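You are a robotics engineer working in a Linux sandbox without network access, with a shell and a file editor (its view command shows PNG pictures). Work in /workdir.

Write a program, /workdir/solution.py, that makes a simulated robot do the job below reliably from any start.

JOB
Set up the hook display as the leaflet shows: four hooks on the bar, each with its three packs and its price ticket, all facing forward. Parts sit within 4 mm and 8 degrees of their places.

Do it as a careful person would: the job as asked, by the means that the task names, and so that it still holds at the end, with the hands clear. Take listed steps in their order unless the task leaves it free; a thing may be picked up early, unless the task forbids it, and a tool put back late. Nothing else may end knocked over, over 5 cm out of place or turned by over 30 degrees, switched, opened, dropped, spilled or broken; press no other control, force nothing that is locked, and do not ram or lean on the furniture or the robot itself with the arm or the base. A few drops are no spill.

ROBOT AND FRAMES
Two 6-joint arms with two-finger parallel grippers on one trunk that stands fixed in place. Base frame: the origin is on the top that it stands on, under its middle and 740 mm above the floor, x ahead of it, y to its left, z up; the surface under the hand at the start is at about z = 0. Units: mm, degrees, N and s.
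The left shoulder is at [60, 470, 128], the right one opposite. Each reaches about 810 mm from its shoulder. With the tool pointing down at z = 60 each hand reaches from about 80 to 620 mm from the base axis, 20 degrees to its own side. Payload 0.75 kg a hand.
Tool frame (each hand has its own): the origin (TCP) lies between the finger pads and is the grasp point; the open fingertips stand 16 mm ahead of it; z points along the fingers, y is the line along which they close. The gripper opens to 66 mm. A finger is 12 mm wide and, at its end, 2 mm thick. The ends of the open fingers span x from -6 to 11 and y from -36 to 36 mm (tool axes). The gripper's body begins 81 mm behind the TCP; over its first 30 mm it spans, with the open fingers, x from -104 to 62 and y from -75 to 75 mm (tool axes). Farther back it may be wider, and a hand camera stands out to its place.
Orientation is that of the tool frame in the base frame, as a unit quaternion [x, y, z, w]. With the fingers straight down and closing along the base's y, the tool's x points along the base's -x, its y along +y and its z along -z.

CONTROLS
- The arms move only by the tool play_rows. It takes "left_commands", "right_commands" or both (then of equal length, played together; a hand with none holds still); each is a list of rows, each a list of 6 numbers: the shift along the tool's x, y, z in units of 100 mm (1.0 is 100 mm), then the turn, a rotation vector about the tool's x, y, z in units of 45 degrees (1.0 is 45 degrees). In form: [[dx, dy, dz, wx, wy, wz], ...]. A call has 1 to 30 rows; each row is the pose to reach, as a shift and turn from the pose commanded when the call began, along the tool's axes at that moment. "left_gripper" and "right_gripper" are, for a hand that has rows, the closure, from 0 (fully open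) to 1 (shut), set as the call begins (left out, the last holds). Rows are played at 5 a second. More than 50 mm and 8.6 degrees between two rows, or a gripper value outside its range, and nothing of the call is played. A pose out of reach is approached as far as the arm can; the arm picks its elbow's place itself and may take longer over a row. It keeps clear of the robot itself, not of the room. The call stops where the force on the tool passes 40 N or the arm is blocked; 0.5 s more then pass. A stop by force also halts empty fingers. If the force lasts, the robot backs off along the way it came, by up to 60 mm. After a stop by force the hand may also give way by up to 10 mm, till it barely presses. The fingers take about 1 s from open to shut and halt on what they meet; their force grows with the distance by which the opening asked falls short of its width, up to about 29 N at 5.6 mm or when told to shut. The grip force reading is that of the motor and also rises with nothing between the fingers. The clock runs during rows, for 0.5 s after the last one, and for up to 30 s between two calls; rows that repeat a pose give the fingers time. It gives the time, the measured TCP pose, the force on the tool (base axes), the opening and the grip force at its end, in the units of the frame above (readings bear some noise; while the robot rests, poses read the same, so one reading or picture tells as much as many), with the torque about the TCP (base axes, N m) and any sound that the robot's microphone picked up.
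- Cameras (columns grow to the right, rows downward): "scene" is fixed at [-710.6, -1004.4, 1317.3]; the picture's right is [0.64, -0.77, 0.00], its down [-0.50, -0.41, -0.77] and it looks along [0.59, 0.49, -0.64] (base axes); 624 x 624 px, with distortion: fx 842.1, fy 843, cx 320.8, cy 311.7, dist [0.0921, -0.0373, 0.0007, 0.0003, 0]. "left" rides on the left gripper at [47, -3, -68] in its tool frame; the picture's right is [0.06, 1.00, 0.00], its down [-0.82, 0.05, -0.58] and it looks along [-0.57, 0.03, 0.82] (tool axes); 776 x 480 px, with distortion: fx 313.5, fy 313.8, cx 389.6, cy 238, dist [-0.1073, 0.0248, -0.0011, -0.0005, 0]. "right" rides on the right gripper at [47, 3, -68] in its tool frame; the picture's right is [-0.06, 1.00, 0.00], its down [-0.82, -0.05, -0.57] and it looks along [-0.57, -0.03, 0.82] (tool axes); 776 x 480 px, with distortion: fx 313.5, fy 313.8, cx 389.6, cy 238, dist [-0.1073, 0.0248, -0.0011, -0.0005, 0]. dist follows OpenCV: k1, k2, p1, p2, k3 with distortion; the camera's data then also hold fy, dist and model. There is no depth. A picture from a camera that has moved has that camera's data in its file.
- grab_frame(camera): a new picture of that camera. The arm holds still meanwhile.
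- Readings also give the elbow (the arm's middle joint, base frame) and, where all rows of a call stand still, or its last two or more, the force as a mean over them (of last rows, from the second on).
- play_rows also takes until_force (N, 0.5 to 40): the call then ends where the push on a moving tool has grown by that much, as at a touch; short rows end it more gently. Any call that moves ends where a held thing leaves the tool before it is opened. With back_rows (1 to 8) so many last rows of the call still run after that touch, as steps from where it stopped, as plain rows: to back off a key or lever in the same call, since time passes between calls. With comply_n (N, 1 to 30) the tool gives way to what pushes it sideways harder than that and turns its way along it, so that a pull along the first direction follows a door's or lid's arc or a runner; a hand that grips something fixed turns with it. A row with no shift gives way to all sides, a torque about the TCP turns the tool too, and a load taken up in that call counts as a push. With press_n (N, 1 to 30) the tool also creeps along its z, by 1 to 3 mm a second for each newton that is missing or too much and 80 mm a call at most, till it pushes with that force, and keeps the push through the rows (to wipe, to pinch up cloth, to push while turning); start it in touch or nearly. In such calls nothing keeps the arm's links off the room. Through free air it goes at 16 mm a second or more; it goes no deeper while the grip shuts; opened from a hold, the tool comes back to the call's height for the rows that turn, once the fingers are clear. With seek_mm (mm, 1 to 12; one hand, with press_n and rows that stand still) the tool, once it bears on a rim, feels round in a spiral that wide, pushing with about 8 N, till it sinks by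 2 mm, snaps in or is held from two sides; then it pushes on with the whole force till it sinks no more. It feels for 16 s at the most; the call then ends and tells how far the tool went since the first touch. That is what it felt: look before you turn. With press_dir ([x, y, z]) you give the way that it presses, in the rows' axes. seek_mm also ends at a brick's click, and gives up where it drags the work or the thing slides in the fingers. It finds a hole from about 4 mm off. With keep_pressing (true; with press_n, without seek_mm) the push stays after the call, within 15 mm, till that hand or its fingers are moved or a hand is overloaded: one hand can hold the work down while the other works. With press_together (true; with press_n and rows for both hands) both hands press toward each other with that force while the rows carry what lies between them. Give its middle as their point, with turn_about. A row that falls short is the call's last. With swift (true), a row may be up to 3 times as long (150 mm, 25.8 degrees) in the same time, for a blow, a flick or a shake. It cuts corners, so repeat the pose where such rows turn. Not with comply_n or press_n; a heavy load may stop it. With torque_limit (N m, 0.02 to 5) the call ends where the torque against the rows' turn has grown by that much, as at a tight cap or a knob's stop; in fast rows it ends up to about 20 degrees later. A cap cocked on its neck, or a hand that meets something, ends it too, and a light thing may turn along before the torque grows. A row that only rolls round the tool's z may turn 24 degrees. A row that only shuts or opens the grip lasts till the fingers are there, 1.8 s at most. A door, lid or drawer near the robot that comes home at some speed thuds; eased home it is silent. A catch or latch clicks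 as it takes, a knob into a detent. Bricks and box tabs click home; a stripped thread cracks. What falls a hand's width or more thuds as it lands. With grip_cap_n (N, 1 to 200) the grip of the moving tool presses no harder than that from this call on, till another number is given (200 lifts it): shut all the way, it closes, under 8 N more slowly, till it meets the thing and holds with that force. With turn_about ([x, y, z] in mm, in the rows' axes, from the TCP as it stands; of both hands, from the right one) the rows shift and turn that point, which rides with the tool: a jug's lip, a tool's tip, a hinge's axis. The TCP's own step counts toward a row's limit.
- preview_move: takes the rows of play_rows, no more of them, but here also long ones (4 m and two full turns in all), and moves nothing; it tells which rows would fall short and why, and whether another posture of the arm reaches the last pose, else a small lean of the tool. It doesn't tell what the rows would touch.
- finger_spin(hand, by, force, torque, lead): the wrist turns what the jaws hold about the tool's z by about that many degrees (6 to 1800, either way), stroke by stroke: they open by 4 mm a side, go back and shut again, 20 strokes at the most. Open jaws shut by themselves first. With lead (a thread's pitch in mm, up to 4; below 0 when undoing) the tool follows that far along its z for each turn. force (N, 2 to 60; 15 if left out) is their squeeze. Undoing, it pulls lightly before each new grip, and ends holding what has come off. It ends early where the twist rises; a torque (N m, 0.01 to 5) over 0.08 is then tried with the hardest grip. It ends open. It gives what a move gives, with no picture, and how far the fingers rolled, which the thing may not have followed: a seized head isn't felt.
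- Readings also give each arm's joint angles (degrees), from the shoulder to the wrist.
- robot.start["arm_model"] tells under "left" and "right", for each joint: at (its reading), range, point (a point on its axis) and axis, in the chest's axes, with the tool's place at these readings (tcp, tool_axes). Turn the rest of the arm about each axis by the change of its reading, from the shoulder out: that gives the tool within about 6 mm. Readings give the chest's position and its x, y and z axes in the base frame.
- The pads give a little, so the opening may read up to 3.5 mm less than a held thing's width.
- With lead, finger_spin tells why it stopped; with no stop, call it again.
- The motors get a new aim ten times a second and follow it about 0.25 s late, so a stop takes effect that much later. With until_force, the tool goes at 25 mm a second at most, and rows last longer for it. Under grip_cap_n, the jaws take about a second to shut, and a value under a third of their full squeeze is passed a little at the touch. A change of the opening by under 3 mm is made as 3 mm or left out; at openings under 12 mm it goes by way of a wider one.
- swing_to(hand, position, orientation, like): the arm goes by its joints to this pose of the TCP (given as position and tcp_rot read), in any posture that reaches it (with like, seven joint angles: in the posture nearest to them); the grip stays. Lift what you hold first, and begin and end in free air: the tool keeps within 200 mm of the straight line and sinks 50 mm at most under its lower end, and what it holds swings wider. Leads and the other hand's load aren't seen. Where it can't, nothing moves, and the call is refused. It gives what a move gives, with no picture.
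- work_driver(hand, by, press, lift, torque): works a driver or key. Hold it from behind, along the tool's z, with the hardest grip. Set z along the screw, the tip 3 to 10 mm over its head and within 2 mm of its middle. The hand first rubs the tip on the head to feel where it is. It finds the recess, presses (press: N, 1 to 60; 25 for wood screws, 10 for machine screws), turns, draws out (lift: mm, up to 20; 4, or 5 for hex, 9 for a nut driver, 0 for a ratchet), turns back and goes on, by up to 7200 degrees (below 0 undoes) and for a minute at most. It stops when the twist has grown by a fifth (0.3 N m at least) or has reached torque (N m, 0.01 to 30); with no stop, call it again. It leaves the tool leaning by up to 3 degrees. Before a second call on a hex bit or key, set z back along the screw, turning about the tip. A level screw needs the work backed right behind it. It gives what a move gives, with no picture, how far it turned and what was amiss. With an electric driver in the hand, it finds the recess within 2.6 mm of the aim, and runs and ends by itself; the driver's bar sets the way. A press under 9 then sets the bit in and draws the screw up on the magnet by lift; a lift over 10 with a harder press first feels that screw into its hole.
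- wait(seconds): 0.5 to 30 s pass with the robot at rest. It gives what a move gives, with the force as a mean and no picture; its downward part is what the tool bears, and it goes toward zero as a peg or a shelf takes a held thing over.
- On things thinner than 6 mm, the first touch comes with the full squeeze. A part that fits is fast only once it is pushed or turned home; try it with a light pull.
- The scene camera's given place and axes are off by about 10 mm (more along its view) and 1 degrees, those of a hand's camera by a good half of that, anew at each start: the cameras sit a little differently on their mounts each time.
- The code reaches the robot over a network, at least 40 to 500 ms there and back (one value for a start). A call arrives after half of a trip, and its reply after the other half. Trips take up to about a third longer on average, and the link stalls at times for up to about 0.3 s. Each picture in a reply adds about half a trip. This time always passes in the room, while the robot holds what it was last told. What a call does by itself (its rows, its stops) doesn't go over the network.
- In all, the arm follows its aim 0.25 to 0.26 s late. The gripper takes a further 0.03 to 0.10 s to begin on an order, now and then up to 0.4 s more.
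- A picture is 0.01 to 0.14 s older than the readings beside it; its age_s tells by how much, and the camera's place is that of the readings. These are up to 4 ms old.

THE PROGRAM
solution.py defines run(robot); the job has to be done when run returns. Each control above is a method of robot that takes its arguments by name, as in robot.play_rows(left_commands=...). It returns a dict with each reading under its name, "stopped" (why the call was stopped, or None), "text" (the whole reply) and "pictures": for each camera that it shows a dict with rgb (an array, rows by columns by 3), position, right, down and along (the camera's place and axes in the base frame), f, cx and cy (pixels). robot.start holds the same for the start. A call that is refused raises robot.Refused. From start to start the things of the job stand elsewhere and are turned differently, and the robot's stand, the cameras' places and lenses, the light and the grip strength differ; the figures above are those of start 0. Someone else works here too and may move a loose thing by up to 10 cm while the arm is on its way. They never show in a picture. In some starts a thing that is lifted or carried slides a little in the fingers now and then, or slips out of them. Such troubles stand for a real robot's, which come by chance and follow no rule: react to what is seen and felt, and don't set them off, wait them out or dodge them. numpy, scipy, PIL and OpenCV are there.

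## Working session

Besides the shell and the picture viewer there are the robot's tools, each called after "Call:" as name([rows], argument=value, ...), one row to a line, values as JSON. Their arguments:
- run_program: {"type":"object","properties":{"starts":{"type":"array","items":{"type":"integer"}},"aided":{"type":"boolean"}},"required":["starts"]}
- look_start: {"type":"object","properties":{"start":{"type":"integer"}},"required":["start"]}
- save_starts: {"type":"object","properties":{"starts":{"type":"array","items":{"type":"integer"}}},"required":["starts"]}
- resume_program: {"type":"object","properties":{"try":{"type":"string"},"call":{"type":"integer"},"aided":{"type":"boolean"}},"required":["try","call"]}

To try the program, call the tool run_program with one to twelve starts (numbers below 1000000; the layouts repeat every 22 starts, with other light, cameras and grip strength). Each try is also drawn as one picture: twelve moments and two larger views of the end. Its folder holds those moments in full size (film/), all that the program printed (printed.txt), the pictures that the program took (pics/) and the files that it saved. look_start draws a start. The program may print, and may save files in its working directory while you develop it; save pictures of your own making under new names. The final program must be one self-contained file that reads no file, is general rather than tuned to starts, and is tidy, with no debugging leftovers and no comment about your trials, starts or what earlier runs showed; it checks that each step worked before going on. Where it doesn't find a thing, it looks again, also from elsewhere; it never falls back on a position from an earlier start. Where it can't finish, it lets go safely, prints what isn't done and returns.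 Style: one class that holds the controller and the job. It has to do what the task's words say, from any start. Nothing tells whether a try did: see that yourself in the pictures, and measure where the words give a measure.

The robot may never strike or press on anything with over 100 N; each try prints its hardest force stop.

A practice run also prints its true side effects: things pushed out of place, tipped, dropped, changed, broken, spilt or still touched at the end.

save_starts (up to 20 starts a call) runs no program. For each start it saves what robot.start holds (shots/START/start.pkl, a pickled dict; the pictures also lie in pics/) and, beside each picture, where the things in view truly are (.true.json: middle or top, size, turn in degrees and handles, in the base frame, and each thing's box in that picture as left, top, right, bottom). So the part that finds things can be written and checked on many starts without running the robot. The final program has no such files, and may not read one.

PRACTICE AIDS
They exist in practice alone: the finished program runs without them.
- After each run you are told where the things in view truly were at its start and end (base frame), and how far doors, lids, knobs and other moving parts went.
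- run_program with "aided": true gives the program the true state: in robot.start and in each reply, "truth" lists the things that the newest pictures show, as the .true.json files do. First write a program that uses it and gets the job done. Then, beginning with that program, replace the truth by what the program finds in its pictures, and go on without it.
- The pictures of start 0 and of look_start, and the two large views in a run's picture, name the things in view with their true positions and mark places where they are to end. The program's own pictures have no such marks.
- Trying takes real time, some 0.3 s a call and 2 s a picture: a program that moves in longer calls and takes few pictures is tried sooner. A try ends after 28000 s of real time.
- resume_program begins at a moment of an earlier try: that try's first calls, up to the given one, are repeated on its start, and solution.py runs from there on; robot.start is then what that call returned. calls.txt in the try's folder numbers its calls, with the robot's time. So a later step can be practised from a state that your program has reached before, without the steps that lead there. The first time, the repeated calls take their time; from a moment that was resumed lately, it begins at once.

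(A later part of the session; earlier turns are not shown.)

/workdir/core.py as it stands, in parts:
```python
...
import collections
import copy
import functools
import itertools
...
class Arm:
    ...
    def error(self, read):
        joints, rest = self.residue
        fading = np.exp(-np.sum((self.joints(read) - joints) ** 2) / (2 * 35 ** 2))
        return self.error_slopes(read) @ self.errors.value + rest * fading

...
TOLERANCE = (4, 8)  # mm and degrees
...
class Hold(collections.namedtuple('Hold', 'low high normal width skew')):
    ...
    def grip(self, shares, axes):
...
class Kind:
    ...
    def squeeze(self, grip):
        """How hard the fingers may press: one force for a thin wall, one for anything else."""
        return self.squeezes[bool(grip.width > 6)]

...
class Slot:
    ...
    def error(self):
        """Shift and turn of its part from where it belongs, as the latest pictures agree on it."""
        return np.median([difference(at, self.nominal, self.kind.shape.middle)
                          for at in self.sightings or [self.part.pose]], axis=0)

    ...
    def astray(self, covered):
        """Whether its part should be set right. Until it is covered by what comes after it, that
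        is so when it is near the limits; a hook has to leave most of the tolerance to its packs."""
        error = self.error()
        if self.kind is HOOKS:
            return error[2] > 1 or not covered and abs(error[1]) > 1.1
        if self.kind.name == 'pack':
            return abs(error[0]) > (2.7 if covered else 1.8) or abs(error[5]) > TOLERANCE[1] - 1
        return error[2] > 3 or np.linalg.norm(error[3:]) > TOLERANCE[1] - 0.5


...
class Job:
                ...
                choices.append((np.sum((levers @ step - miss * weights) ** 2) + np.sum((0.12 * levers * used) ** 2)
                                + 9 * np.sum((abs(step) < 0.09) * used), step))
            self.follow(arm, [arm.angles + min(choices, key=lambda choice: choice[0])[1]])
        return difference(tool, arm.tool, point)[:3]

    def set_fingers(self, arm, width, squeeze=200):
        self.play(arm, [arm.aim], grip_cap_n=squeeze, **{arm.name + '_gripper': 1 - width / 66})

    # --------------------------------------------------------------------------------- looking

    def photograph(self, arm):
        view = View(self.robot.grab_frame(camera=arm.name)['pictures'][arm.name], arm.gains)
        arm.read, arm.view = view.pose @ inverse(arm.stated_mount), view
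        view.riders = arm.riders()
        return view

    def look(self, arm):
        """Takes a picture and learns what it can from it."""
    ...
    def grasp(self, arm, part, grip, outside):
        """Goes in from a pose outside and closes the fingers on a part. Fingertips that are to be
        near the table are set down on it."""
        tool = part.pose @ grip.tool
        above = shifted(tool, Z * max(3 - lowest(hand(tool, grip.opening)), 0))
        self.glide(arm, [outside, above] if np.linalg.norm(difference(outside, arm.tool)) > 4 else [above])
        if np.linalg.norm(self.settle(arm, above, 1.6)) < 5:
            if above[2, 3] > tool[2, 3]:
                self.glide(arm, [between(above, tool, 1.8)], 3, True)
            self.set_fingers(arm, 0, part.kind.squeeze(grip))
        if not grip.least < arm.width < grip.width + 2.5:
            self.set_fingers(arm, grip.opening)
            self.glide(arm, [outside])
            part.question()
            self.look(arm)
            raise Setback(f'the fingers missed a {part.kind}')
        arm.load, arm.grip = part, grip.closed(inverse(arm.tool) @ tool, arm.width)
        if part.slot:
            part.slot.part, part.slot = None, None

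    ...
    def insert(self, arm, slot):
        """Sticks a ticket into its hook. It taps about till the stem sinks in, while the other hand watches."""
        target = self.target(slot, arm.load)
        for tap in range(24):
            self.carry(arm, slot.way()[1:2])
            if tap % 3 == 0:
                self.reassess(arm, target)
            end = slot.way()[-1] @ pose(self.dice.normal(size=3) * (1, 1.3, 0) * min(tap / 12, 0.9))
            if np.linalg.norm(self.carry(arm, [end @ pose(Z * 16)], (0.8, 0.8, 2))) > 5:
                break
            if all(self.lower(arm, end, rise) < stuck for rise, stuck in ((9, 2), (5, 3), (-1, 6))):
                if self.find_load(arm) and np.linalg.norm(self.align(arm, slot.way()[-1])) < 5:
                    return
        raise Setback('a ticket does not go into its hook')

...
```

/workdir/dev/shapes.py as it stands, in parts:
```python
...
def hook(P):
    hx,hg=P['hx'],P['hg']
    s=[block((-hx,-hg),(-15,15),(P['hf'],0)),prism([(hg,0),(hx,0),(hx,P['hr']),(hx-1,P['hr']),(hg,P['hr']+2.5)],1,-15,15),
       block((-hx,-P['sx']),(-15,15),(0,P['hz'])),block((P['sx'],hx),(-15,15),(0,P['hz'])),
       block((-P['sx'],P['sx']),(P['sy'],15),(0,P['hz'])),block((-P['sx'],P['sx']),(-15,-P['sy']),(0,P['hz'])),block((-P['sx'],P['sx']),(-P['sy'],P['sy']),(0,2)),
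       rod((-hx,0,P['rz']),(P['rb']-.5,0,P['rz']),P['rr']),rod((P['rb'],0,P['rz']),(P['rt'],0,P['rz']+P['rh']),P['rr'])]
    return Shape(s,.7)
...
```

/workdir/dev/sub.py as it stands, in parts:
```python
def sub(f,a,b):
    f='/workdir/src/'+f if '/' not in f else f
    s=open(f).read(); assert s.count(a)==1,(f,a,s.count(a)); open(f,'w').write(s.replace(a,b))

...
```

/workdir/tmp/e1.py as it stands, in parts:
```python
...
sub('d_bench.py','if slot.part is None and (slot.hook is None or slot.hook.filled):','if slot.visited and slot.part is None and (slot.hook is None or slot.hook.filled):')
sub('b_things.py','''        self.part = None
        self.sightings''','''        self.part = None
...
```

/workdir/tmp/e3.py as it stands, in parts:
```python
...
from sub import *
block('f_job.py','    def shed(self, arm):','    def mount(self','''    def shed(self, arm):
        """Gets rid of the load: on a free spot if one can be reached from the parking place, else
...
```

```bash
cd /workdir; cp old/solution_v9.py solution.py; cat src/b_arm.py; tail -3 runs/049_start150/calls.txt; ls -t tmp/*.py | head; cat tmp/q149.py
```

```text
# ----------------------------------------------------------------------------------------- arms

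class Estimate:
    """Unknown numbers that are learnt from linear measurements (a Kalman filter)."""

    def __init__(self, value, spread):
        self.value, self.doubt = np.array(value, float), np.diag(np.square(spread, dtype=float))

    def learn(self, slopes, measured, noise):
        gain = np.linalg.solve(slopes @ self.doubt @ slopes.T + noise, slopes @ self.doubt).T
        self.value = self.value + gain @ (measured - slopes @ self.value)
        self.doubt = self.doubt - gain @ slopes @ self.doubt


def camera_pose(picture):
    """The pose of a hand's camera, turned so that its picture is upright."""
    axes = np.array([picture['right'], picture['down'], picture['along']]).T * [-1, -1, 1]
    return pose(picture['position'], Rotation.from_matrix(axes).as_matrix())


class Arm:
    """What is known of one arm: kinematics, errors of its readings, friction, camera and load.

    Its joints are waist, shoulder, elbow, forearm roll, wrist pitch and wrist roll.
    """

    def __init__(self, name, start):
        model = start['arm_model'][name]
        chest = np.array(start['chest position'])
        self.name = name
        self.shoulder, elbow, wrist = np.array(model['point'])[[1, 3, 5]] + chest
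        self.side = np.sign(self.shoulder[1])
        self.upper, self.fore = np.linalg.norm(elbow - self.shoulder), np.linalg.norm(wrist - elbow)
        self.hand = np.linalg.norm(model['tcp'] + chest - wrist)
        self.note(start)
        crook = self.angles[1] - model['at'][1]
        self.limits = (np.array(model['range'], float)[[0, 1, 3, 4, 5, 6]] + [11, -11]
                       + np.array([0, crook, -crook, 0, 0, 0])[:, None])
        self.limits[1, 1] += 8
        self.limits[2, 0], self.limits[4, 0] = 15, 14
        self.forget_errors()
        self.misses = np.inf  # pictures in a row that should have shown the stand, but did not
        self.lag = Estimate(np.r_[np.zeros(6), 0, 1, 0.5, 0.5, 0.2, 0, 0.28, 0.18, 0.4, 0.1, 0.1, 0.27,
                                  0, 0.44, 0, 0.1, 0, 0, np.zeros(6)],
                            np.repeat([0.15, 0.2, 0.08, 0.05, 0], 6))
        self.lose_aim()
        self.stated_mount = inverse(self.read) @ camera_pose(start['pictures'][name])
        self.mount = self.stated_mount
        self.gains = View(start['pictures'][name]).white_balance()
        self.parked = self.joints(pose((260, self.side * 480, 330), pointing(0, 10)))
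        self.away = False  # from that parking place
        self.overviews = [pose((x, self.side * y, 330), pointing(self.side * heading, 8))
                          for x, y, heading in ((190, 210, -40), (160, 90, -15), (250, 330, -65))]
        self.view = None  # its latest picture
        self.load, self.grip = None, None  # the part that it holds, and how

    def note(self, reply):
        self.read = pose(reply[self.name + '_position'],
                         Rotation.from_quat(reply[self.name + '_tcp_rot']).as_matrix())
        self.width = reply[self.name + '_gripper_width']

    def joints(self, tool):
        """Joint angles with the elbow up and the wrist bent down; out of reach, a straight arm."""
        wrist = tool[:3, 3] - tool[:3, 2] * self.hand - self.shoulder
        cosine = (wrist @ wrist - self.upper ** 2 - self.fore ** 2) / (2 * self.upper * self.fore)
        bend = math.acos(min(max(cosine, -1), 1))
        waist = math.atan2(wrist[1], wrist[0])
        lean = (math.atan2(math.hypot(wrist[0], wrist[1]), wrist[2])
                - math.atan2(self.fore * math.sin(bend), self.upper + self.fore * math.cos(bend)))
        cw, sw, cp, sp = math.cos(waist), math.sin(waist), math.cos(lean + bend), math.sin(lean + bend)
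        local = np.array([[cp * cw, cp * sw, -sp], [-sw, cw, 0], [sp * cw, sp * sw, cp]]) @ tool[:3, :3]
        return np.degrees([waist, lean, bend, math.atan2(local[1, 2], local[0, 2]),
                           math.acos(min(max(local[2, 2], -1), 1)), math.atan2(local[2, 1], -local[2, 0])])

    def frames(self, joints):
        """The pose of each link, at its near end, and that of the tool."""
        frames, at = [], pose(self.shoulder)
        for axis, by, length in zip(JOINT_AXES, joints, (0, self.upper, self.fore, 0, self.hand, 0)):
            frames.append(at @ pose(rotation=turn(axis * by)))
            at = shifted(frames[-1], frames[-1][:3, 2] * length)
        return np.array(frames)

    def slack(self, joints):
        """Degrees to the nearest end of a joint's range."""
        return min((joints - self.limits[:, 0]).min(), (self.limits[:, 1] - joints).min())

    def levers(self, joints):
        """How the tool moves for a degree of each joint, and a measure of each joint's load."""
        frames = self.frames(joints)
        points, axes = frames[:, :3, 3], np.einsum('kij,kj->ki', frames[:, :3, :3], JOINT_AXES)
        masses = np.array([(points[1] + points[2]) / 2, (points[2] + points[4]) / 2, (points[4] + points[5]) / 2])
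        carried = np.array([[1, 1, 1], [1, 1, 1], [0, 1, 1], [0, 0, 1], [0, 0, 1], [0, 0, 0]])
        moments = np.cross(carried @ masses - carried.sum(1)[:, None] * points, -Z)
        return (np.vstack([np.radians(np.cross(axes, points[5] - points)).T, axes.T]),
                (moments * axes).sum(1) / [800, 800, 400, 100, 100, 100])

    def error_slopes(self, read):
        """How joint offsets, sag, and offsets of tool and base would move the tool."""
        levers, loads = self.levers(self.joints(read))
        return np.hstack([levers, (levers * loads)[:, [1, 2, 4]], np.kron(np.eye(2), read[:3, :3]),
                          leverage(read[:3, 3] - self.shoulder)])

    def error(self, read):
        joints, rest = self.residue
        fading = np.exp(-np.sum((self.joints(read) - joints) ** 2) / (2 * 35 ** 2))
        return self.error_slopes(read) @ self.errors.value + rest * fading

    def truly(self, read):
        return nudged(read, self.error(read), read[:3, 3])

    def reading_for(self, tool):
        read = tool
        for _ in range(3):
            read = nudged(tool, -self.error(read), tool[:3, 3])
        return read

    @property
    def tool(self):
        return self.truly(self.read)

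    @property
    def angles(self):
        return self.joints(self.read)

    def forget_errors(self):
        self.errors = Estimate(np.zeros(21), [1, 1, 1.5, 3, 3, 3, 0.5, 0.5, 0.5,
                                              3, 3, 3, 0.6, 0.6, 0.6, 7, 7, 3, 0.3, 0.3, 0.3])
        self.residue, self.misses = (np.zeros(6), np.zeros(6)), 0

    def calibrate(self, tool, doubt):
        """Learns from the tool's true pose, as a picture showed it."""
        slopes, measured = self.error_slopes(self.read), difference(tool, self.read)
        self.errors.learn(slopes, measured, 4 * doubt + np.diag([0.8] * 3 + [0.15] * 3) ** 2)
        self.residue = self.angles, measured - slopes @ self.errors.value

    def lag_slopes(self, joints, ways):
        """Terms of the angle between each joint and its command after a move these ways: offset,
        sag, friction, and friction under load."""
        loads = self.levers(joints)[1]
        return np.hstack([np.diag(term) for term in (np.ones(6), loads, -ways, -ways * abs(loads))])

    def command(self, joints, ways):
        """The pose to command so that the joints, in spite of sag and friction, get there."""
        return self.frames(joints - self.lag_slopes(joints, ways) @ self.lag.value[:-6])[5]

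    def learn_lag(self, ways):
        """Learns those terms from where a move ended, and the error of the commanded pose as tracked here."""
        joints = self.angles
        levers, surprise = self.levers(joints)[0], difference(self.command(joints, ways), self.aim)
        slopes = np.hstack([levers @ self.lag_slopes(joints, ways), leverage(self.read[:3, 3] - self.aim_pivot)])
        rounding = np.diag([0.3] * 3 + [0.06] * 3) ** 2
        stray = levers.T @ np.linalg.solve(levers @ levers.T + 20 * rounding, surprise)
        noise = np.where(ways != 0, 0.18, 0.8) ** 2 * (1 + (stray / 0.5) ** 2)
        self.lag.doubt[:6, :6] += np.eye(6) * 0.02 ** 2
        self.lag.learn(slopes, slopes @ self.lag.value + surprise, levers * noise @ levers.T + rounding)
        self.aim = nudged(self.aim, self.lag.value[-6:], self.aim_pivot)
        self.lag.value[-6:] = 0

    def lose_aim(self):
        """Guesses the commanded pose anew, as at the start or after a call was cut short."""
        self.aim_pivot = self.read[:3, 3]
        self.lag.doubt[-6:], self.lag.doubt[:, -6:] = 0, 0
        self.lag.doubt[-6:, -6:] = np.diag([4, 4, 5, 0.7, 0.7, 0.5]) ** 2
        self.aim = self.command(self.angles, np.zeros(6))

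    def reach(self, tool, slack=-1.0):
        """The joint readings that bring the tool truly to a pose, or None."""
        joints = self.joints(self.reading_for(tool))
        return joints if self.slack(joints) >= slack else None

    def links(self, tool, width):
        """The shapes of the fingers and of the hand, then of the four links behind it, with their poses."""
        return hand(tool, width) + list(zip((WRIST, CUFF, FOREARM, UPPER_ARM), self.frames(self.joints(tool))[4:0:-1]))

    def laden(self, joints):
        """The same at some joint readings, with the fingers as they are now, led by the load."""
        tool = self.truly(self.frames(joints)[5])
        load = [(self.load.shape, tool @ inverse(self.grip.tool))] if self.load else []
        return load + self.links(tool, self.width)

    def riders(self):
        """What the camera sees of its own hand, with poses in the camera's frame."""
        return [(shape, inverse(self.mount) @ at) for shape, at in fingers(self.width) + [(YOKE, np.eye(4))]]

    def bodies(self):
        return [Body(*link) for link in self.laden(self.angles)]
874 1821.3 s play_rows
875 1821.7 s grab_frame
876 1826.0 s play_rows
tmp/q149.py
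tmp/p149.py
tmp/core_before.py
tmp/f_unload.py
tmp/e4.py
tmp/wa.py
tmp/shedtest.py
tmp/e3.py
tmp/e2.py
tmp/e1.py
import sys; sys.path.insert(0,'/workdir/dev')
if sys.argv[1]=='old':
    import importlib.util; sp=importlib.util.spec_from_file_location('core','/workdir/solution.py'); m=importlib.util.module_from_spec(sp); sys.modules['core']=m; sp.loader.exec_module(m)
from passive import *
run,c0,name,side=sys.argv[2],int(sys.argv[3]),sys.argv[4]+' ticket',int(sys.argv[5])
f0=f'tmp/p{run[-3:]}.pkl'
if not os.path.exists(f0):
    j,P=begin(run)
    for c,t,f in P[:14]: j.look(feed(j,f,66))
    j.bench.parts=[]; P=[p for p in P if p[0]<c0]
    for k,(c,t,f) in enumerate(P):
        if k==len(P)-12: fill(j)
        if k<14 or k<len(P)-12 and c%3: continue
        arm=feed(j,f); j.other(arm).read=j.other(arm).frames(j.other(arm).parked)[5]; locate(j,arm)
    d=Dev.__new__(Dev); vars(d).update(vars(j)); open(f0,'wb').write(d.state())
d=Dev.load(f0); j=Job.__new__(Job); vars(j).update(vars(d)); j.robot=replay.Fake()
slot=next(s for s in j.bench.slots if s.name==name); H=j.arms[side]; out=[]
for c,t,f in [p for p in pics(run) if p[0]>=c0][:22]:
    arm=feed(j,f,2.6 if H.name in f else 66)
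    if not H.load:
        j.photograph(arm); p=Part(slot.kind,slot.way()[0]); p.doubt_left=0; p.front=3; j.bench.parts.append(p)
        H.load=p; H.grip=copy.copy(slot.kind.firm[0]); H.grip.tool=inverse(p.pose)@H.tool
    j.bench.missing=lambda:[]
    v=j.look(arm)
    if arm is not H: print(sys.argv[1],c,H.view.located,H.load.seen==v.number,difference(H.load.pose,slot.rest(),slot.kind.point),'tip in ticket',apply(H.grip.tool,FINGERTIP))
```

```bash
cd /workdir && cat src/e_plan.py; cat dev/stub.py; cat dev/res.sh
```

```text
# ------------------------------------------------------------------------------------- planning

class Station:
    """A place where a part is taken up, put down or handed over, with the part's poses on the way there."""

    def __init__(self, shape, way, bodies, slot=None, cost=0, taking=None, allowance=0):
        self.shape, self.way, self.bodies, self.slot = shape, way, bodies, slot
        self.cost, self.allowance = cost, allowance
        self.taking = taking  # the other hand's move
        self.strain, self.access = functools.cache(self.strain), functools.cache(self.access)

    def rooms(self):
        """The surroundings, and the part by itself."""
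        return Room(self.bodies, self.allowance), Room([Body(self.shape, self.way[-1])])

    def strain(self, arm, grip):
        """A quick measure of how near the arm would come to its limits."""
        ends = [arm.joints(at @ grip.tool) for at in (self.way[0], self.way[-1])]
        slack, elbow = min(map(arm.slack, ends)), min(joints[2] for joints in ends)
        return max(1 - slack / 14, 0) + max(2 - elbow / 18, 0) ** 2 if slack > -6 else np.inf

    def access(self, arm, grip, needed=2.0):
        """What the lack of room costs, and the tool's pose from which the open hand comes in."""
        tool = self.way[-1] @ grip.tool
        held = self.sweep(arm, [at @ grip.tool for at in self.way[::-1]], grip.width, self.rooms[0], needed)
        if held >= 0:
            for far, back in itertools.product((48, 28), (-tool[:3, 2], unit(Z - tool[:3, 2]), Z)):
                outside = shifted(tool, back * far)
                empty = self.sweep(arm, [tool, outside], grip.opening, self.rooms[0], needed)
                if empty >= 0 and self.frees([tool, outside], grip.opening, needed):
                    return 2.5 * (1 - min(held, empty)) ** 2 + (48 - far) / 40, outside
        return np.inf, None

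    def way_in(self, arm, grip):
        """That pose, or None; once the move is under way, less room will do."""
        return next((outside for needed in (2.0, -1.0)
                     if (outside := self.access(arm, grip, needed)[1]) is not None), None)

    def frees(self, tools, width, needed):
        """Whether the open hand passes the part along some poses."""
        return all(self.rooms[1].clear(hand(tool, width), needed) for tool in stepped(tools, 10))

    def admits(self, arm, tool):
        """Whether the arm, from its elbow to the middle line of its hand, fits at a pose."""
        return (arm.slack(arm.joints(tool) * [1, 1, 1, 1, 1, 0]) > -4
                and self.rooms[0].clear([(SPINE, tool)] + arm.links(tool, 0)[3:], -1))

    def rate(self, arm, grip, worst=-np.inf):
        """A measure, in mm, of the room that a grip leaves; below zero where there is none. It is
        not worked out in full if it is below some worst value."""
        tool, least, lacking = self.way[-1] @ grip.tool, 13.0, 0.0
        worth = penalty = -0.1 * grip.skew - 2 * max(grip.skew - grip.hold.skew, 0)
        for at in (tool, self.way[0] @ grip.tool, shifted(tool, tool[:3, 2] * -28)):
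            if penalty < -30 or at is not tool and worth < worst:
                return worth - 1000
            links, slack = arm.links(at, grip.opening), arm.slack(arm.joints(arm.reading_for(at)))
            gaps = [distance for distance, _ in self.rooms[0].gaps(links, 13)] + [4 * slack - 3]
            if at is tool:
                gaps += [4 * distance - 5 for distance, body in self.rooms[1].gaps(links[:3], 4.5) if body]
            least, lacking = min(least, *gaps), lacking + sum(min(distance, 0) for distance in gaps)
            worth = least + 0.3 * lacking + penalty
        return worth

    def polish(self, arm, grip, step, dice):
        """The rating of the best grip found within some degrees of a given one, and that grip."""
        best = self.rate(arm, grip)
        for _ in range(25):
            tried = grip.hold.grip(np.clip(grip.shares + dice.normal(size=3) * step / 25, 0, 1),
                                   turn(dice.normal(size=3) * step) @ grip.tool[:3, :3])
            if (worth := self.rate(arm, tried, best)) > best:
                best, grip = worth, tried
        return best, grip

    def improvise(self, arm, holds, dice):
        """Searches all ways to pinch the part for those that leave an arm the most room."""
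        found = []
        for axes in Rotation.random(9000, rng=dice).as_matrix():
            hold, shares = holds[dice.integers(len(holds))], dice.uniform(size=3)
            if len(found) < 2400 and self.way[-1][2, :3] @ axes[:, 2] < 0 and \
                    self.admits(arm, self.way[-1] @ hold.grip(shares, axes).tool):
                grips = [hold.grip(shares, axes @ turn(Z * roll)) for roll in range(0, 360, 20)]
                found += [(self.rate(arm, grip, -60), grip) for grip in grips]
        for count, step in ((24, 7), (12, 4), (8, 4), (6, 2.5), (6, 1.2)):
            found = [self.polish(arm, grip, step, dice)
                     for _, grip in sorted(found, key=lambda entry: -entry[0])[:count]]
        return [grip for worth, grip in found if worth > -12]

    @staticmethod
    def sweep(arm, tools, width, room, needed):
        """The room that the arm has along some poses: 1 is ample, below 0 too little."""
        least, before = 11.0, None
        for tool in stepped(tools, 17):
            joints = arm.reach(tool, needed)
            if joints is None or before is not None and abs(joints - before).max() > 20:
                return -1
            least, before = room.clearance(arm.links(tool, width), least), joints
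            if least < needed:
                return -1
        return (least - needed) / (11 - needed)


def way_up(part, bodies, rise=Z * 25):
    """The poses by which a part comes free of some bodies, from the last one back to where it is;
    None if it is caught in the stand."""
    if part.slot:
        way = part.slot.way()
        return [shifted(part.pose, (at - way[-1])[:3, 3]) for at in way]
    room = Room(bodies)
    needed = min(room.clearance([(part.shape, part.pose)], 5) - 1.5, 3)
    sideways = [turn(Z * (bearing(part.pose[:3, 0]) + a)) @ X * far
                for far in (12, 40, 80, 130) for a in (0, 180, 45, -45, 90, -90, 135, -135)]
    for steps in [[rise]] + [[step + Z * 25, step + Z * 9, (unit(step) + Z) * 9] for step in sideways]:
        way = [shifted(part.pose, step) for step in steps] + [part.pose]
        if all(room.clear([(part.shape, at)], max(min(needed + 0.5 * (at - part.pose)[2, 3], -1), needed))
               for at in stepped(way, 8)[:-1]):
            return way
    way = [shifted(part.pose, rise), part.pose]
    return None if any(body.shape is STAND for _, body in room.gaps([(part.shape, way[0])], 0) if body) else way


Move = collections.namedtuple('Move', 'cost arm part grip stations')  # the first station is its goal


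def feasible(moves, most=None, spent=frozenset()):
    """Yields the moves that can be made, with their full cost, roughly from the cheapest on. It tries
    so many at the most, and none whose goal is spent."""
    bounds = [move.cost + sum(s.strain(move.arm, move.grip) for s in move.stations) for move in moves]
    for k in itertools.islice((k for k in np.argsort(bounds) if spent.isdisjoint(moves[k].stations)), most):
        move, cost = moves[k], bounds[k]
        for station in move.stations:
            if cost < np.inf:
                cost += station.access(move.arm, move.grip)[0]
        if cost < np.inf:
            yield move._replace(cost=cost)


def cheapest(moves, among=8):
    return min(itertools.islice(feasible(moves), among), key=lambda move: move.cost, default=None)


def travel_length(a, b):
    """About how far the hand goes between two sets of joint angles."""
    return np.linalg.norm((a - b) * [9, 9, 7, 4, 5, 4], axis=-1)


def detours(arm, start, goal, dice):
    """Joint angles by way of which a route may lead."""
    nodes = []
    for end in (start, goal):
        tool = arm.frames(end)[5]
        inward = unit((arm.shoulder - tool[:3, 3]) * [1, 1, 0])
        steps = [Z * up + back for up in (50, 110, 170) for back in (0, 70 * inward)]
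        steps += [-70 * X, -70 * X + 90 * Z, -80 * tool[:3, 2]]
        nodes += [arm.joints(shifted(tool, step)) for step in steps]
        nodes += [end - [0, back, 0, 0, 0, 0] for back in (12, 30)]
    for share in dice.uniform(size=30):
        nodes.append(np.clip(start + (goal - start) * share + dice.normal(size=6) * [18, 12, 16, 20, 18, 25]
                             - [0, 18, 0, 0, 0, 0], *arm.limits.T))
    return [joints for joints in nodes if arm.slack(joints) >= 0]


def height(placed):
    """How high the hand and its load are, up to where nothing is in their way."""
    return min(lowest(placed[:-4]), HEADROOM)


def escape(arm, joints, room, dice, margin, climb):
    """Joint angles that lead in small steps out of a tight place, always toward more room. If they
    are to climb above the loose things, each dead end adds to an urge to get away from that place."""
    def cramp(tool):
        joints = arm.joints(tool)
        slack, placed = arm.slack(joints), arm.laden(joints)
        if slack < min(arm.slack(path[0]), 0) or abs(joints - path[-1]).max() > 15:
            return np.inf
        return (sum((24 - distance) ** 4 for distance, _ in room.gaps(placed, 24)) / 2000 - climb * height(placed)
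                - urge * np.linalg.norm((placed[0][1] - start)[:3, 3]))

    path, start, step, above, urge = [joints], arm.laden(joints)[0][1], np.r_[Z, 0, 0, 0], climb > 0.2, 0
    for _ in range(32 if above else 24):
        tool, placed = arm.frames(path[-1])[5], arm.laden(path[-1])
        if room.clear(placed, margin) and (not above or height(placed) == HEADROOM):
            break
        for scatter in (0.8, 0.4, 0.2):
            steps = unit(np.vstack([step, step + dice.normal(size=(12, 6)) * scatter]))
            tools = [nudged(tool, step * [14, 14, 14, 3, 3, 3], tool[:3, 3]) for step in steps]
            best = np.argmin(cramps := [cramp(at) for at in tools])
            step = steps[best]
        if cramps[best] < cramp(tool):
            path.append(arm.joints(tools[best]))
        elif above:
            urge = min(urge + 0.08, 0.4)
    return path


def connect(arm, start, goal, room, dice, margin):
    """Joint angles that lead to a goal clear of everything, and above the loose things if that can
    be; None if none are found."""
    def passable(i, j):
        count = int(lengths[i, j] / (1.5 * margin)) + 1
        for share in sorted(np.arange(1, count + 1) / count, key=lambda s: s * 7.3 % 1):
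            joints = nodes[i] + (nodes[j] - nodes[i]) * share
            placed = arm.laden(joints)
            needed = min(margin, *(at_ends - 1.5 + 0.1 * travel_length(joints, nodes[:2])))
            if height(placed) < min(heights[i], heights[j]) - 12 or not room.clear(placed, needed):
                return False
        return True

    nodes = np.array([start, goal] + detours(arm, start, goal, dice))
    placings = [arm.laden(joints) for joints in nodes]
    at_ends = np.array([room.clearance(placed, 30) for placed in placings[:2]])
    keep = [k for k, placed in enumerate(placings) if k < 2 or room.clear(placed, margin)]
    nodes, heights = nodes[keep], np.array([height(placings[k]) for k in keep])
    places = np.array([placings[k][-5][1][:2, 3] for k in keep])
    low = np.minimum((HEADROOM - heights) / 40, 2)
    lengths = travel_length(nodes[:, None], nodes[None])
    costs = lengths + 90 + 1.5 * (low[:, None] + low) * np.linalg.norm(places[:, None] - places, axis=2)
    checked = set()
    for _ in range(60):
        previous = dijkstra(costs, indices=1, return_predecessors=True)[1]
        if previous[0] < 0:
            break
        path = [0]
        while path[-1] != 1:
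            path.append(previous[path[-1]])
        for i, j in zip(path, path[1:]):
            if (i, j) not in checked and not passable(i, j):
                costs[i, j] = costs[j, i] = np.inf
                break
            checked.add((i, j))
        else:
            return list(nodes[path[1:]])
    return None


def route(arm, start, goal, room, dice):
    """The same, begun and ended in small steps where there is little room."""
    for margin, climb in ((20, 0.05), (12, 0.1), (20, 0.3), (12, 0.3), (6, 0.3)):
        out, back = (escape(arm, end, room, dice, 9 + 30 * climb, climb) for end in (start, goal))
        middle = connect(arm, out[-1], back[-1], room, dice, margin)
        if middle is not None:
            return out[1:] + middle + back[-2::-1]
    return None
import sys; sys.path.insert(0,'/workdir/dev')
from devjob import *
def run(robot):
    j=Dev(robot); core.print=lambda *a: j.log(*a) if str(a[0]).startswith('Setback') else print(str(a[0])[:100])
    try: j.run()
    except Exception as e:
        j.log(traceback.format_exc()); print('crash',e)
#!/bin/bash
# res.sh run state n 'extra code' : writes a resuming solution.py
cat > /workdir/solution.py <<F
import sys; sys.path.insert(0,'/workdir/dev')
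from devjob import *
import devjob
def run(robot):
    j=Dev.load('/workdir/runs/$1/st/$2.pkl',robot,$3); core.print=lambda *a: j.log(*a) if str(a[0]).startswith('Setback') else print(str(a[0])[:100])
    $4
    try: j.work(); j.bench.doubt_all(); j.work(); j.finish()
    except Exception as e:
        j.log(traceback.format_exc()); print('crash',e)
F
```

```bash
cd /workdir && cat > tmp/e5.py <<'E'
import sys; sys.path.insert(0,'/workdir/dev')
from sub import *
sub('f_job.py','''            self.set_fingers(arm, 0, part.kind.squeeze(grip))
        if not grip.least''','''            self.shut_fingers(arm, part.kind.squeeze(grip))
        if not grip.least''')
sub('f_job.py','''    # --------------------------------------------------------------------------------- looking
''','''    def shut_fingers(self, arm, squeeze):
        """Closes the fingers on a part. One that turns square between them may cut the call short."""
        for _ in range(3):
            with contextlib.suppress(Setback):
                return self.set_fingers(arm, 0, squeeze)

    # --------------------------------------------------------------------------------- looking
''')
sub('a_geometry.py','import copy\n','import contextlib\nimport copy\n')
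sub('f_job.py','''        """Sticks a ticket into its hook. It taps about till the stem sinks in, while the other hand watches."""
        target = self.target(slot, arm.load)''','''        """Sticks a ticket into its hook. It taps about, ever more widely, till the stem sinks in, while
        the other hand watches."""
        target, scatter = self.target(slot, arm.load), np.array([1, 1.3, 0]) * (1 + min(slot.failures, 2) / 2)''')
sub('f_job.py','self.dice.normal(size=3) * (1, 1.3, 0) * min(tap / 12, 0.9)','self.dice.normal(size=3) * scatter * min(tap / 12, 0.9)')
sub('b_things.py','''            return abs(error[0]) > (2.7 if covered else 1.8) or abs(error[5]) > TOLERANCE[1] - 1''','''            return not self.done or abs(error[0]) > (2.7 if covered else 1.8) or abs(error[5]) > TOLERANCE[1] - 1''')
E
python tmp/e5.py; dev/build.sh; head -30 core.py; cat dev/passive.py; grep -h "left the tool" runs/0[2-4]*/log.txt | cut -c1-220 | head -40
```

```text
"""Sets up the hook display: four hooks on the bar, three packs on each, and the price tickets.

Units are mm, degrees and N. A pose is a 4 x 4 matrix. The frame of every part is the one it has
on the finished display: x away from the robot, y to the left, z up.
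"""
import collections
import contextlib
import copy
import functools
import itertools
import math

import cv2
import numpy as np
from scipy.sparse.csgraph import dijkstra
from scipy.spatial.transform import Rotation

X, Y, Z = np.eye(3)
JOINT_AXES = np.array([Z, Y, Y, Z, Y, Z])


# ---------------------------------------------------------------------------------------- poses

def unit(v):
    return v / (np.linalg.norm(v, axis=-1, keepdims=True) + 1e-12)


def turn(vector):
    """Rotation matrix of a rotation vector in degrees."""
    return cv2.Rodrigues(np.radians(np.asarray(vector, float)))[0]
# passive replay of an unlogged run's pictures
from devjob import *
import glob,json,replay
def pics(run):
    r='/workdir/runs/'+run
    g=[(int(k[0]),float(k[1])) for k in map(str.split,open(r+'/calls.txt')) if k[3]=='grab_frame']
    fs=sorted((f for f in glob.glob(r+'/pics/*.png') if not os.path.basename(f).startswith('000')),key=lambda f:int(os.path.basename(f).split('_')[0]))
    return [(c,t,f) for (c,t),f in zip(g,fs)]
def feed(j,f,width=None):
    p=json.load(open(f[:-3]+'json')); p['rgb']=cv2.imread(f)[...,::-1]; j.robot.pic=p
    arm=j.arms['right' in os.path.basename(f)]
    if width is None:
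        v=View(p,arm.gains); v.pose=arm.mount; v.riders=[]
        def sc(w):
            tips=[Body(*x) for x in fingers(w)]; return sum(v.agreement(t,tips)[1].mean() for t in tips)
        width=max((2.6,66,16,25,29,38,43,45,47,49,52,58),key=sc)
    arm.width=width
    return arm
def begin(run):
    R=replay.Fake(); R.start=pickle.load(open(f'/workdir/shots/{run.split("start")[1]}/start.pkl','rb'))
    j=Job(R); P=pics(run); k=0
    for a in j.arms:
        while not j.find_camera(feed(j,P[k][2],66)): k+=1
        k+=1
    arm=feed(j,P[k][2],66); v=j.photograph(arm); v.pose=arm.tool@arm.mount
    j.bench=Bench(Bench.find_stand(v,arm.tool[:3,3]),j.arms,j.dice); j.bench.study(v,arm)
    print('origin',j.bench.origin,[difference(a.mount,a.stated_mount) for a in j.arms])
    return j,P[k+1:]
def fill(j,steps=4):
    B=j.bench; B.parts=[]
    for st in B.steps[:steps]:
        for s in st:
            p=Part(s.kind,s.rest()); p.leave(s); p.doubt_left=0; p.front=3; B.parts.append(p)
def locate(j,arm):
    v=j.photograph(arm); v.pose=arm.tool@arm.mount; B=j.bench; bodies=B.things()
    for o in j.arms: bodies+=o.bodies()[-2:] if o is arm else o.bodies()
    v.sight=v.support(B.stand,bodies)[1]; p0=v.pose
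    B.locate(v,arm,bodies); v.jump=difference(v.pose,p0,inverse(arm.mount)[:3,3]); v.sup=v.support(B.stand,bodies)
    return v
[276 t566] REPLY stopped in row 6 (right hand): the held thing left the tool; the commanded pose is now the measured one ['heard: thud', 'stops so far: 2, the hardest at 43 N', 'stopped in row 6 (right hand): the held th
[316 t657] REPLY stopped in row 6 (right hand): the held thing left the tool; the commanded pose is now the measured one ['heard: thud', 'stops so far: 2, the hardest at 43 N', 'stopped in row 6 (right hand): the held th
[351 t730] REPLY stopped in row 6 (left hand): the held thing left the tool; the commanded pose is now the measured one ['heard: thud', 'stops so far: 2, the hardest at 43 N', 'stopped in row 6 (left hand): the held thin
[1243 t3534] REPLY stopped in row 13 (left hand): the held thing left the tool; the commanded pose is now the measured one ['heard: thud', 'stops so far: 2, the hardest at 43 N', 'stopped in row 13 (left hand): the held 
[1243 t3534 r4493 c1135] SETBACK the left arm stopped: stopped in row 13 (left hand): the held thing left the tool; the commanded pose is now the measured one
[359 t1082] REPLY stopped in row 1 (left hand): the held thing left the tool; the commanded pose is now the measured one ['stopped in row 1 (left hand): the held thing left the tool; the commanded pose is now the measure
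[78 t267] REPLY stopped in row 7 (right hand): the held thing left the tool; the commanded pose is now the measured one ['heard: thud', 'stopped in row 7 (right hand): the held thing left the tool; the commanded pose is 
[115 t355] REPLY stopped in row 9 (left hand): the held thing left the tool; the commanded pose is now the measured one ['stopped in row 9 (left hand): the held thing left the tool; the commanded pose is now the measured
[178 t482] REPLY stopped in row 1 (left hand): the held thing left the tool; the commanded pose is now the measured one ['stopped in row 1 (left hand): the held thing left the tool; the commanded pose is now the measured
[200 t537] REPLY stopped in row 20 (left hand): the held thing left the tool; the commanded pose is now the measured one ['heard: thud', 'stopped in row 20 (left hand): the held thing left the tool; the commanded pose is
[293 t671] REPLY stopped in row 6 (right hand): the held thing left the tool; the commanded pose is now the measured one ['heard: thud', 'stopped in row 6 (right hand): the held thing left the tool; the commanded pose is
[551 t1150] REPLY stopped in row 6 (right hand): the held thing left the tool; the commanded pose is now the measured one ['heard: thud', 'stopped in row 6 (right hand): the held thing left the tool; the commanded pose i
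[764 t1570] REPLY stopped in row 8 (right hand): the held thing left the tool; the commanded pose is now the measured one ['heard: thud', 'stopped in row 8 (right hand): the held thing left the tool; the commanded pose i
[148 t394] REPLY stopped in row 16 (left hand): the held thing left the tool; the commanded pose is now the measured one ['stopped in row 16 (left hand): the held thing left the tool; the commanded pose is now the measur
[334 t763] REPLY stopped in row 9 (right hand): the held thing left the tool; the commanded pose is now the measured one ['heard: thud', 'stopped in row 9 (right hand): the held thing left the tool; the commanded pose is
[256 t479] REPLY stopped in row 9 (right hand): the held thing left the tool; the commanded pose is now the measured one ['heard: thud', 'stopped in row 9 (right hand): the held thing left the tool; the commanded pose is
[420 t775] REPLY stopped in row 6 (right hand): the held thing left the tool; the commanded pose is now the measured one ['stopped in row 6 (right hand): the held thing left the tool; the commanded pose is now the measur
[552 t1172] REPLY stopped in row 6 (left hand): the held thing left the tool; the commanded pose is now the measured one ['stopped in row 6 (left hand): the held thing left the tool; the commanded pose is now the measure
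[213 t513] REPLY stopped in row 4 (left hand): the held thing left the tool; the commanded pose is now the measured one ['stopped in row 4 (left hand): the held thing left the tool; the commanded pose is now the measured
[276 t687] REPLY stopped in row 3 (left hand): the held thing left the tool; the commanded pose is now the measured one ['stopped in row 3 (left hand): the held thing left the tool; the commanded pose is now the measured
[93 t279] REPLY stopped in row 3 (left hand): the held thing left the tool; the commanded pose is now the measured one ['stopped in row 3 (left hand): the held thing left the tool; the commanded pose is now the measured 
[245 t534] REPLY stopped in row 6 (left hand): the held thing left the tool; the commanded pose is now the measured one ['heard: thud', 'stopped in row 6 (left hand): the held thing left the tool; the commanded pose is n
[504 t941] REPLY stopped in row 19 (left hand): the held thing left the tool; the commanded pose is now the measured one ['heard: thud', 'stopped in row 19 (left hand): the held thing left the tool; the commanded pose is
[223 t452] REPLY stopped in row 3 (left hand): the held thing left the tool; the commanded pose is now the measured one ['stopped in row 3 (left hand): the held thing left the tool; the commanded pose is now the measured
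[129 t452] REPLY stopped in row 3 (right hand): the held thing left the tool; the commanded pose is now the measured one ['stopped in row 3 (right hand): the held thing left the tool; the commanded pose is now the measur
[141 t456] REPLY stopped in row 5 (left hand): the held thing left the tool; the commanded pose is now the measured one ['stopped in row 5 (left hand): the held thing left the tool; the commanded pose is now the measured
[565 t1097] REPLY stopped in row 6 (left hand): the held thing left the tool; the commanded pose is now the measured one ['heard: thud', 'stopped in row 6 (left hand): the held thing left the tool; the commanded pose is 
[251 t503] REPLY stopped in row 10 (right hand): the held thing left the tool; the commanded pose is now the measured one ['stopped in row 10 (right hand): the held thing left the tool; the commanded pose is now the meas
[355 t780] REPLY stopped in row 15 (left hand): the held thing left the tool; the commanded pose is now the measured one ['heard: thud', 'stopped in row 15 (left hand): the held thing left the tool; the commanded pose is
[237 t556] REPLY stopped in row 19 (left hand): the held thing left the tool; the commanded pose is now the measured one ['heard: thud', 'stopped in row 19 (left hand): the held thing left the tool; the commanded pose is
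[211 t500] REPLY stopped in row 6 (left hand): the held thing left the tool; the commanded pose is now the measured one ['heard: thud', 'stopped in row 6 (left hand): the held thing left the tool; the commanded pose is n
[249 t592] REPLY stopped in row 9 (left hand): the held thing left the tool; the commanded pose is now the measured one ['stopped in row 9 (left hand): the held thing left the tool; the commanded pose is now the measured
[432 t945] REPLY stopped in row 20 (left hand): the held thing left the tool; the commanded pose is now the measured one ['heard: thud', 'stopped in row 20 (left hand): the held thing left the tool; the commanded pose is
[86 t280] REPLY stopped in row 15 (left hand): the held thing left the tool; the commanded pose is now the measured one ['stopped in row 15 (left hand): the held thing left the tool; the commanded pose is now the measure
[137 t404] REPLY stopped in row 20 (left hand): the held thing left the tool; the commanded pose is now the measured one ['heard: thud', 'stopped in row 20 (left hand): the held thing left the tool; the commanded pose is
[289 t680] REPLY stopped in row 1 (right hand): the held thing left the tool; the commanded pose is now the measured one ['stopped in row 1 (right hand): the held thing left the tool; the commanded pose is now the measur
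[368 t967] REPLY stopped in row 6 (right hand): the held thing left the tool; the commanded pose is now the measured one ['stopped in row 6 (right hand): the held thing left the tool; the commanded pose is now the measur
[556 t1377] REPLY stopped in row 9 (left hand): the held thing left the tool; the commanded pose is now the measured one ['heard: thud', 'stopped in row 9 (left hand): the held thing left the tool; the commanded pose is 
[875 t2048] REPLY stopped in row 20 (right hand): the held thing left the tool; the commanded pose is now the measured one ['heard: thud', 'stopped in row 20 (right hand): the held thing left the tool; the commanded pose
[138 t451] REPLY stopped in row 1 (right hand): the held thing left the tool; the commanded pose is now the measured one ['stopped in row 1 (right hand): the held thing left the tool; the commanded pose is now the measur
```

```bash
cd /workdir && cat > tmp/e6.py <<'E'
import sys; sys.path.insert(0,'/workdir/dev')
from sub import *
sub('f_job.py','''        for _ in range(3):
            with contextlib.suppress(Setback):
                return self.set_fingers(arm, 0, squeeze)
''','''        knocks = self.knocks
        try:
            self.set_fingers(arm, 0, squeeze)
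        except Setback:
            if self.knocks == knocks:
                self.set_fingers(arm, 0, squeeze)
''')
sub('a_geometry.py','import contextlib\n','')
E
python tmp/e6.py; dev/build.sh; cp core.py solution.py; rm -rf src_v10; cp -r src src_v10; python -c "import solution" && diff old/solution_v9.py solution.py; (timeout 100 python dev/dry.py 0 2>&1 | tail -5)
```

```text
623a624,629
>     def squared(self):
>         """The nearest pose of the tool in which the fingers lie square on both faces of the part."""
>         closing = self.tool[:3, 1]
>         tip = apply(self.tool, FINGERTIP)
>         return nudged(self.tool, np.r_[-tip * X, np.degrees(np.cross(closing, X * np.sign(closing[0])))], tip)
> 
861c867
<             return abs(error[0]) > (2.7 if covered else 1.8) or abs(error[5]) > TOLERANCE[1] - 1
---
>             return not self.done or abs(error[0]) > (2.7 if covered else 1.8) or abs(error[5]) > TOLERANCE[1] - 1
1411c1417
<             searches = [(0, [0.01, 0.5, 0.01, 1, 0.01, 1])]
---
>             searches, grip.tool = [(0, [0.01, 0.5, 0.01, 1, 0.01, 1])], grip.squared()
1430d1435
<         slop = 0.5 if view.located and arm.view.located else 3
1431a1437
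>         slop = 0.2 if card else 0.5 if view.located and arm.view.located else 3
2113a2120,2128
>     def shut_fingers(self, arm, squeeze):
>         """Closes the fingers on a part. One that turns square between them may cut the call short."""
>         knocks = self.knocks
>         try:
>             self.set_fingers(arm, 0, squeeze)
>         except Setback:
>             if self.knocks == knocks:
>                 self.set_fingers(arm, 0, squeeze)
> 
2619c2634
<             self.set_fingers(arm, 0, part.kind.squeeze(grip))
---
>             self.shut_fingers(arm, part.kind.squeeze(grip))
2806,2807c2821,2823
<         """Sticks a ticket into its hook. It taps about till the stem sinks in, while the other hand watches."""
<         target = self.target(slot, arm.load)
---
>         """Sticks a ticket into its hook. It taps about, ever more widely, till the stem sinks in, while
>         the other hand watches."""
>         target, scatter = self.target(slot, arm.load), np.array([1, 1.3, 0]) * (1 + min(slot.failures, 2) / 2)
2812c2828
<             end = slot.way()[-1] @ pose(self.dice.normal(size=3) * (1, 1.3, 0) * min(tap / 12, 0.9))
---
>             end = slot.way()[-1] @ pose(self.dice.normal(size=3) * scatter * min(tap / 12, 0.9))
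0 moves 30 rows 4890 looks 188 cpu 41 undone [] parts 20
```

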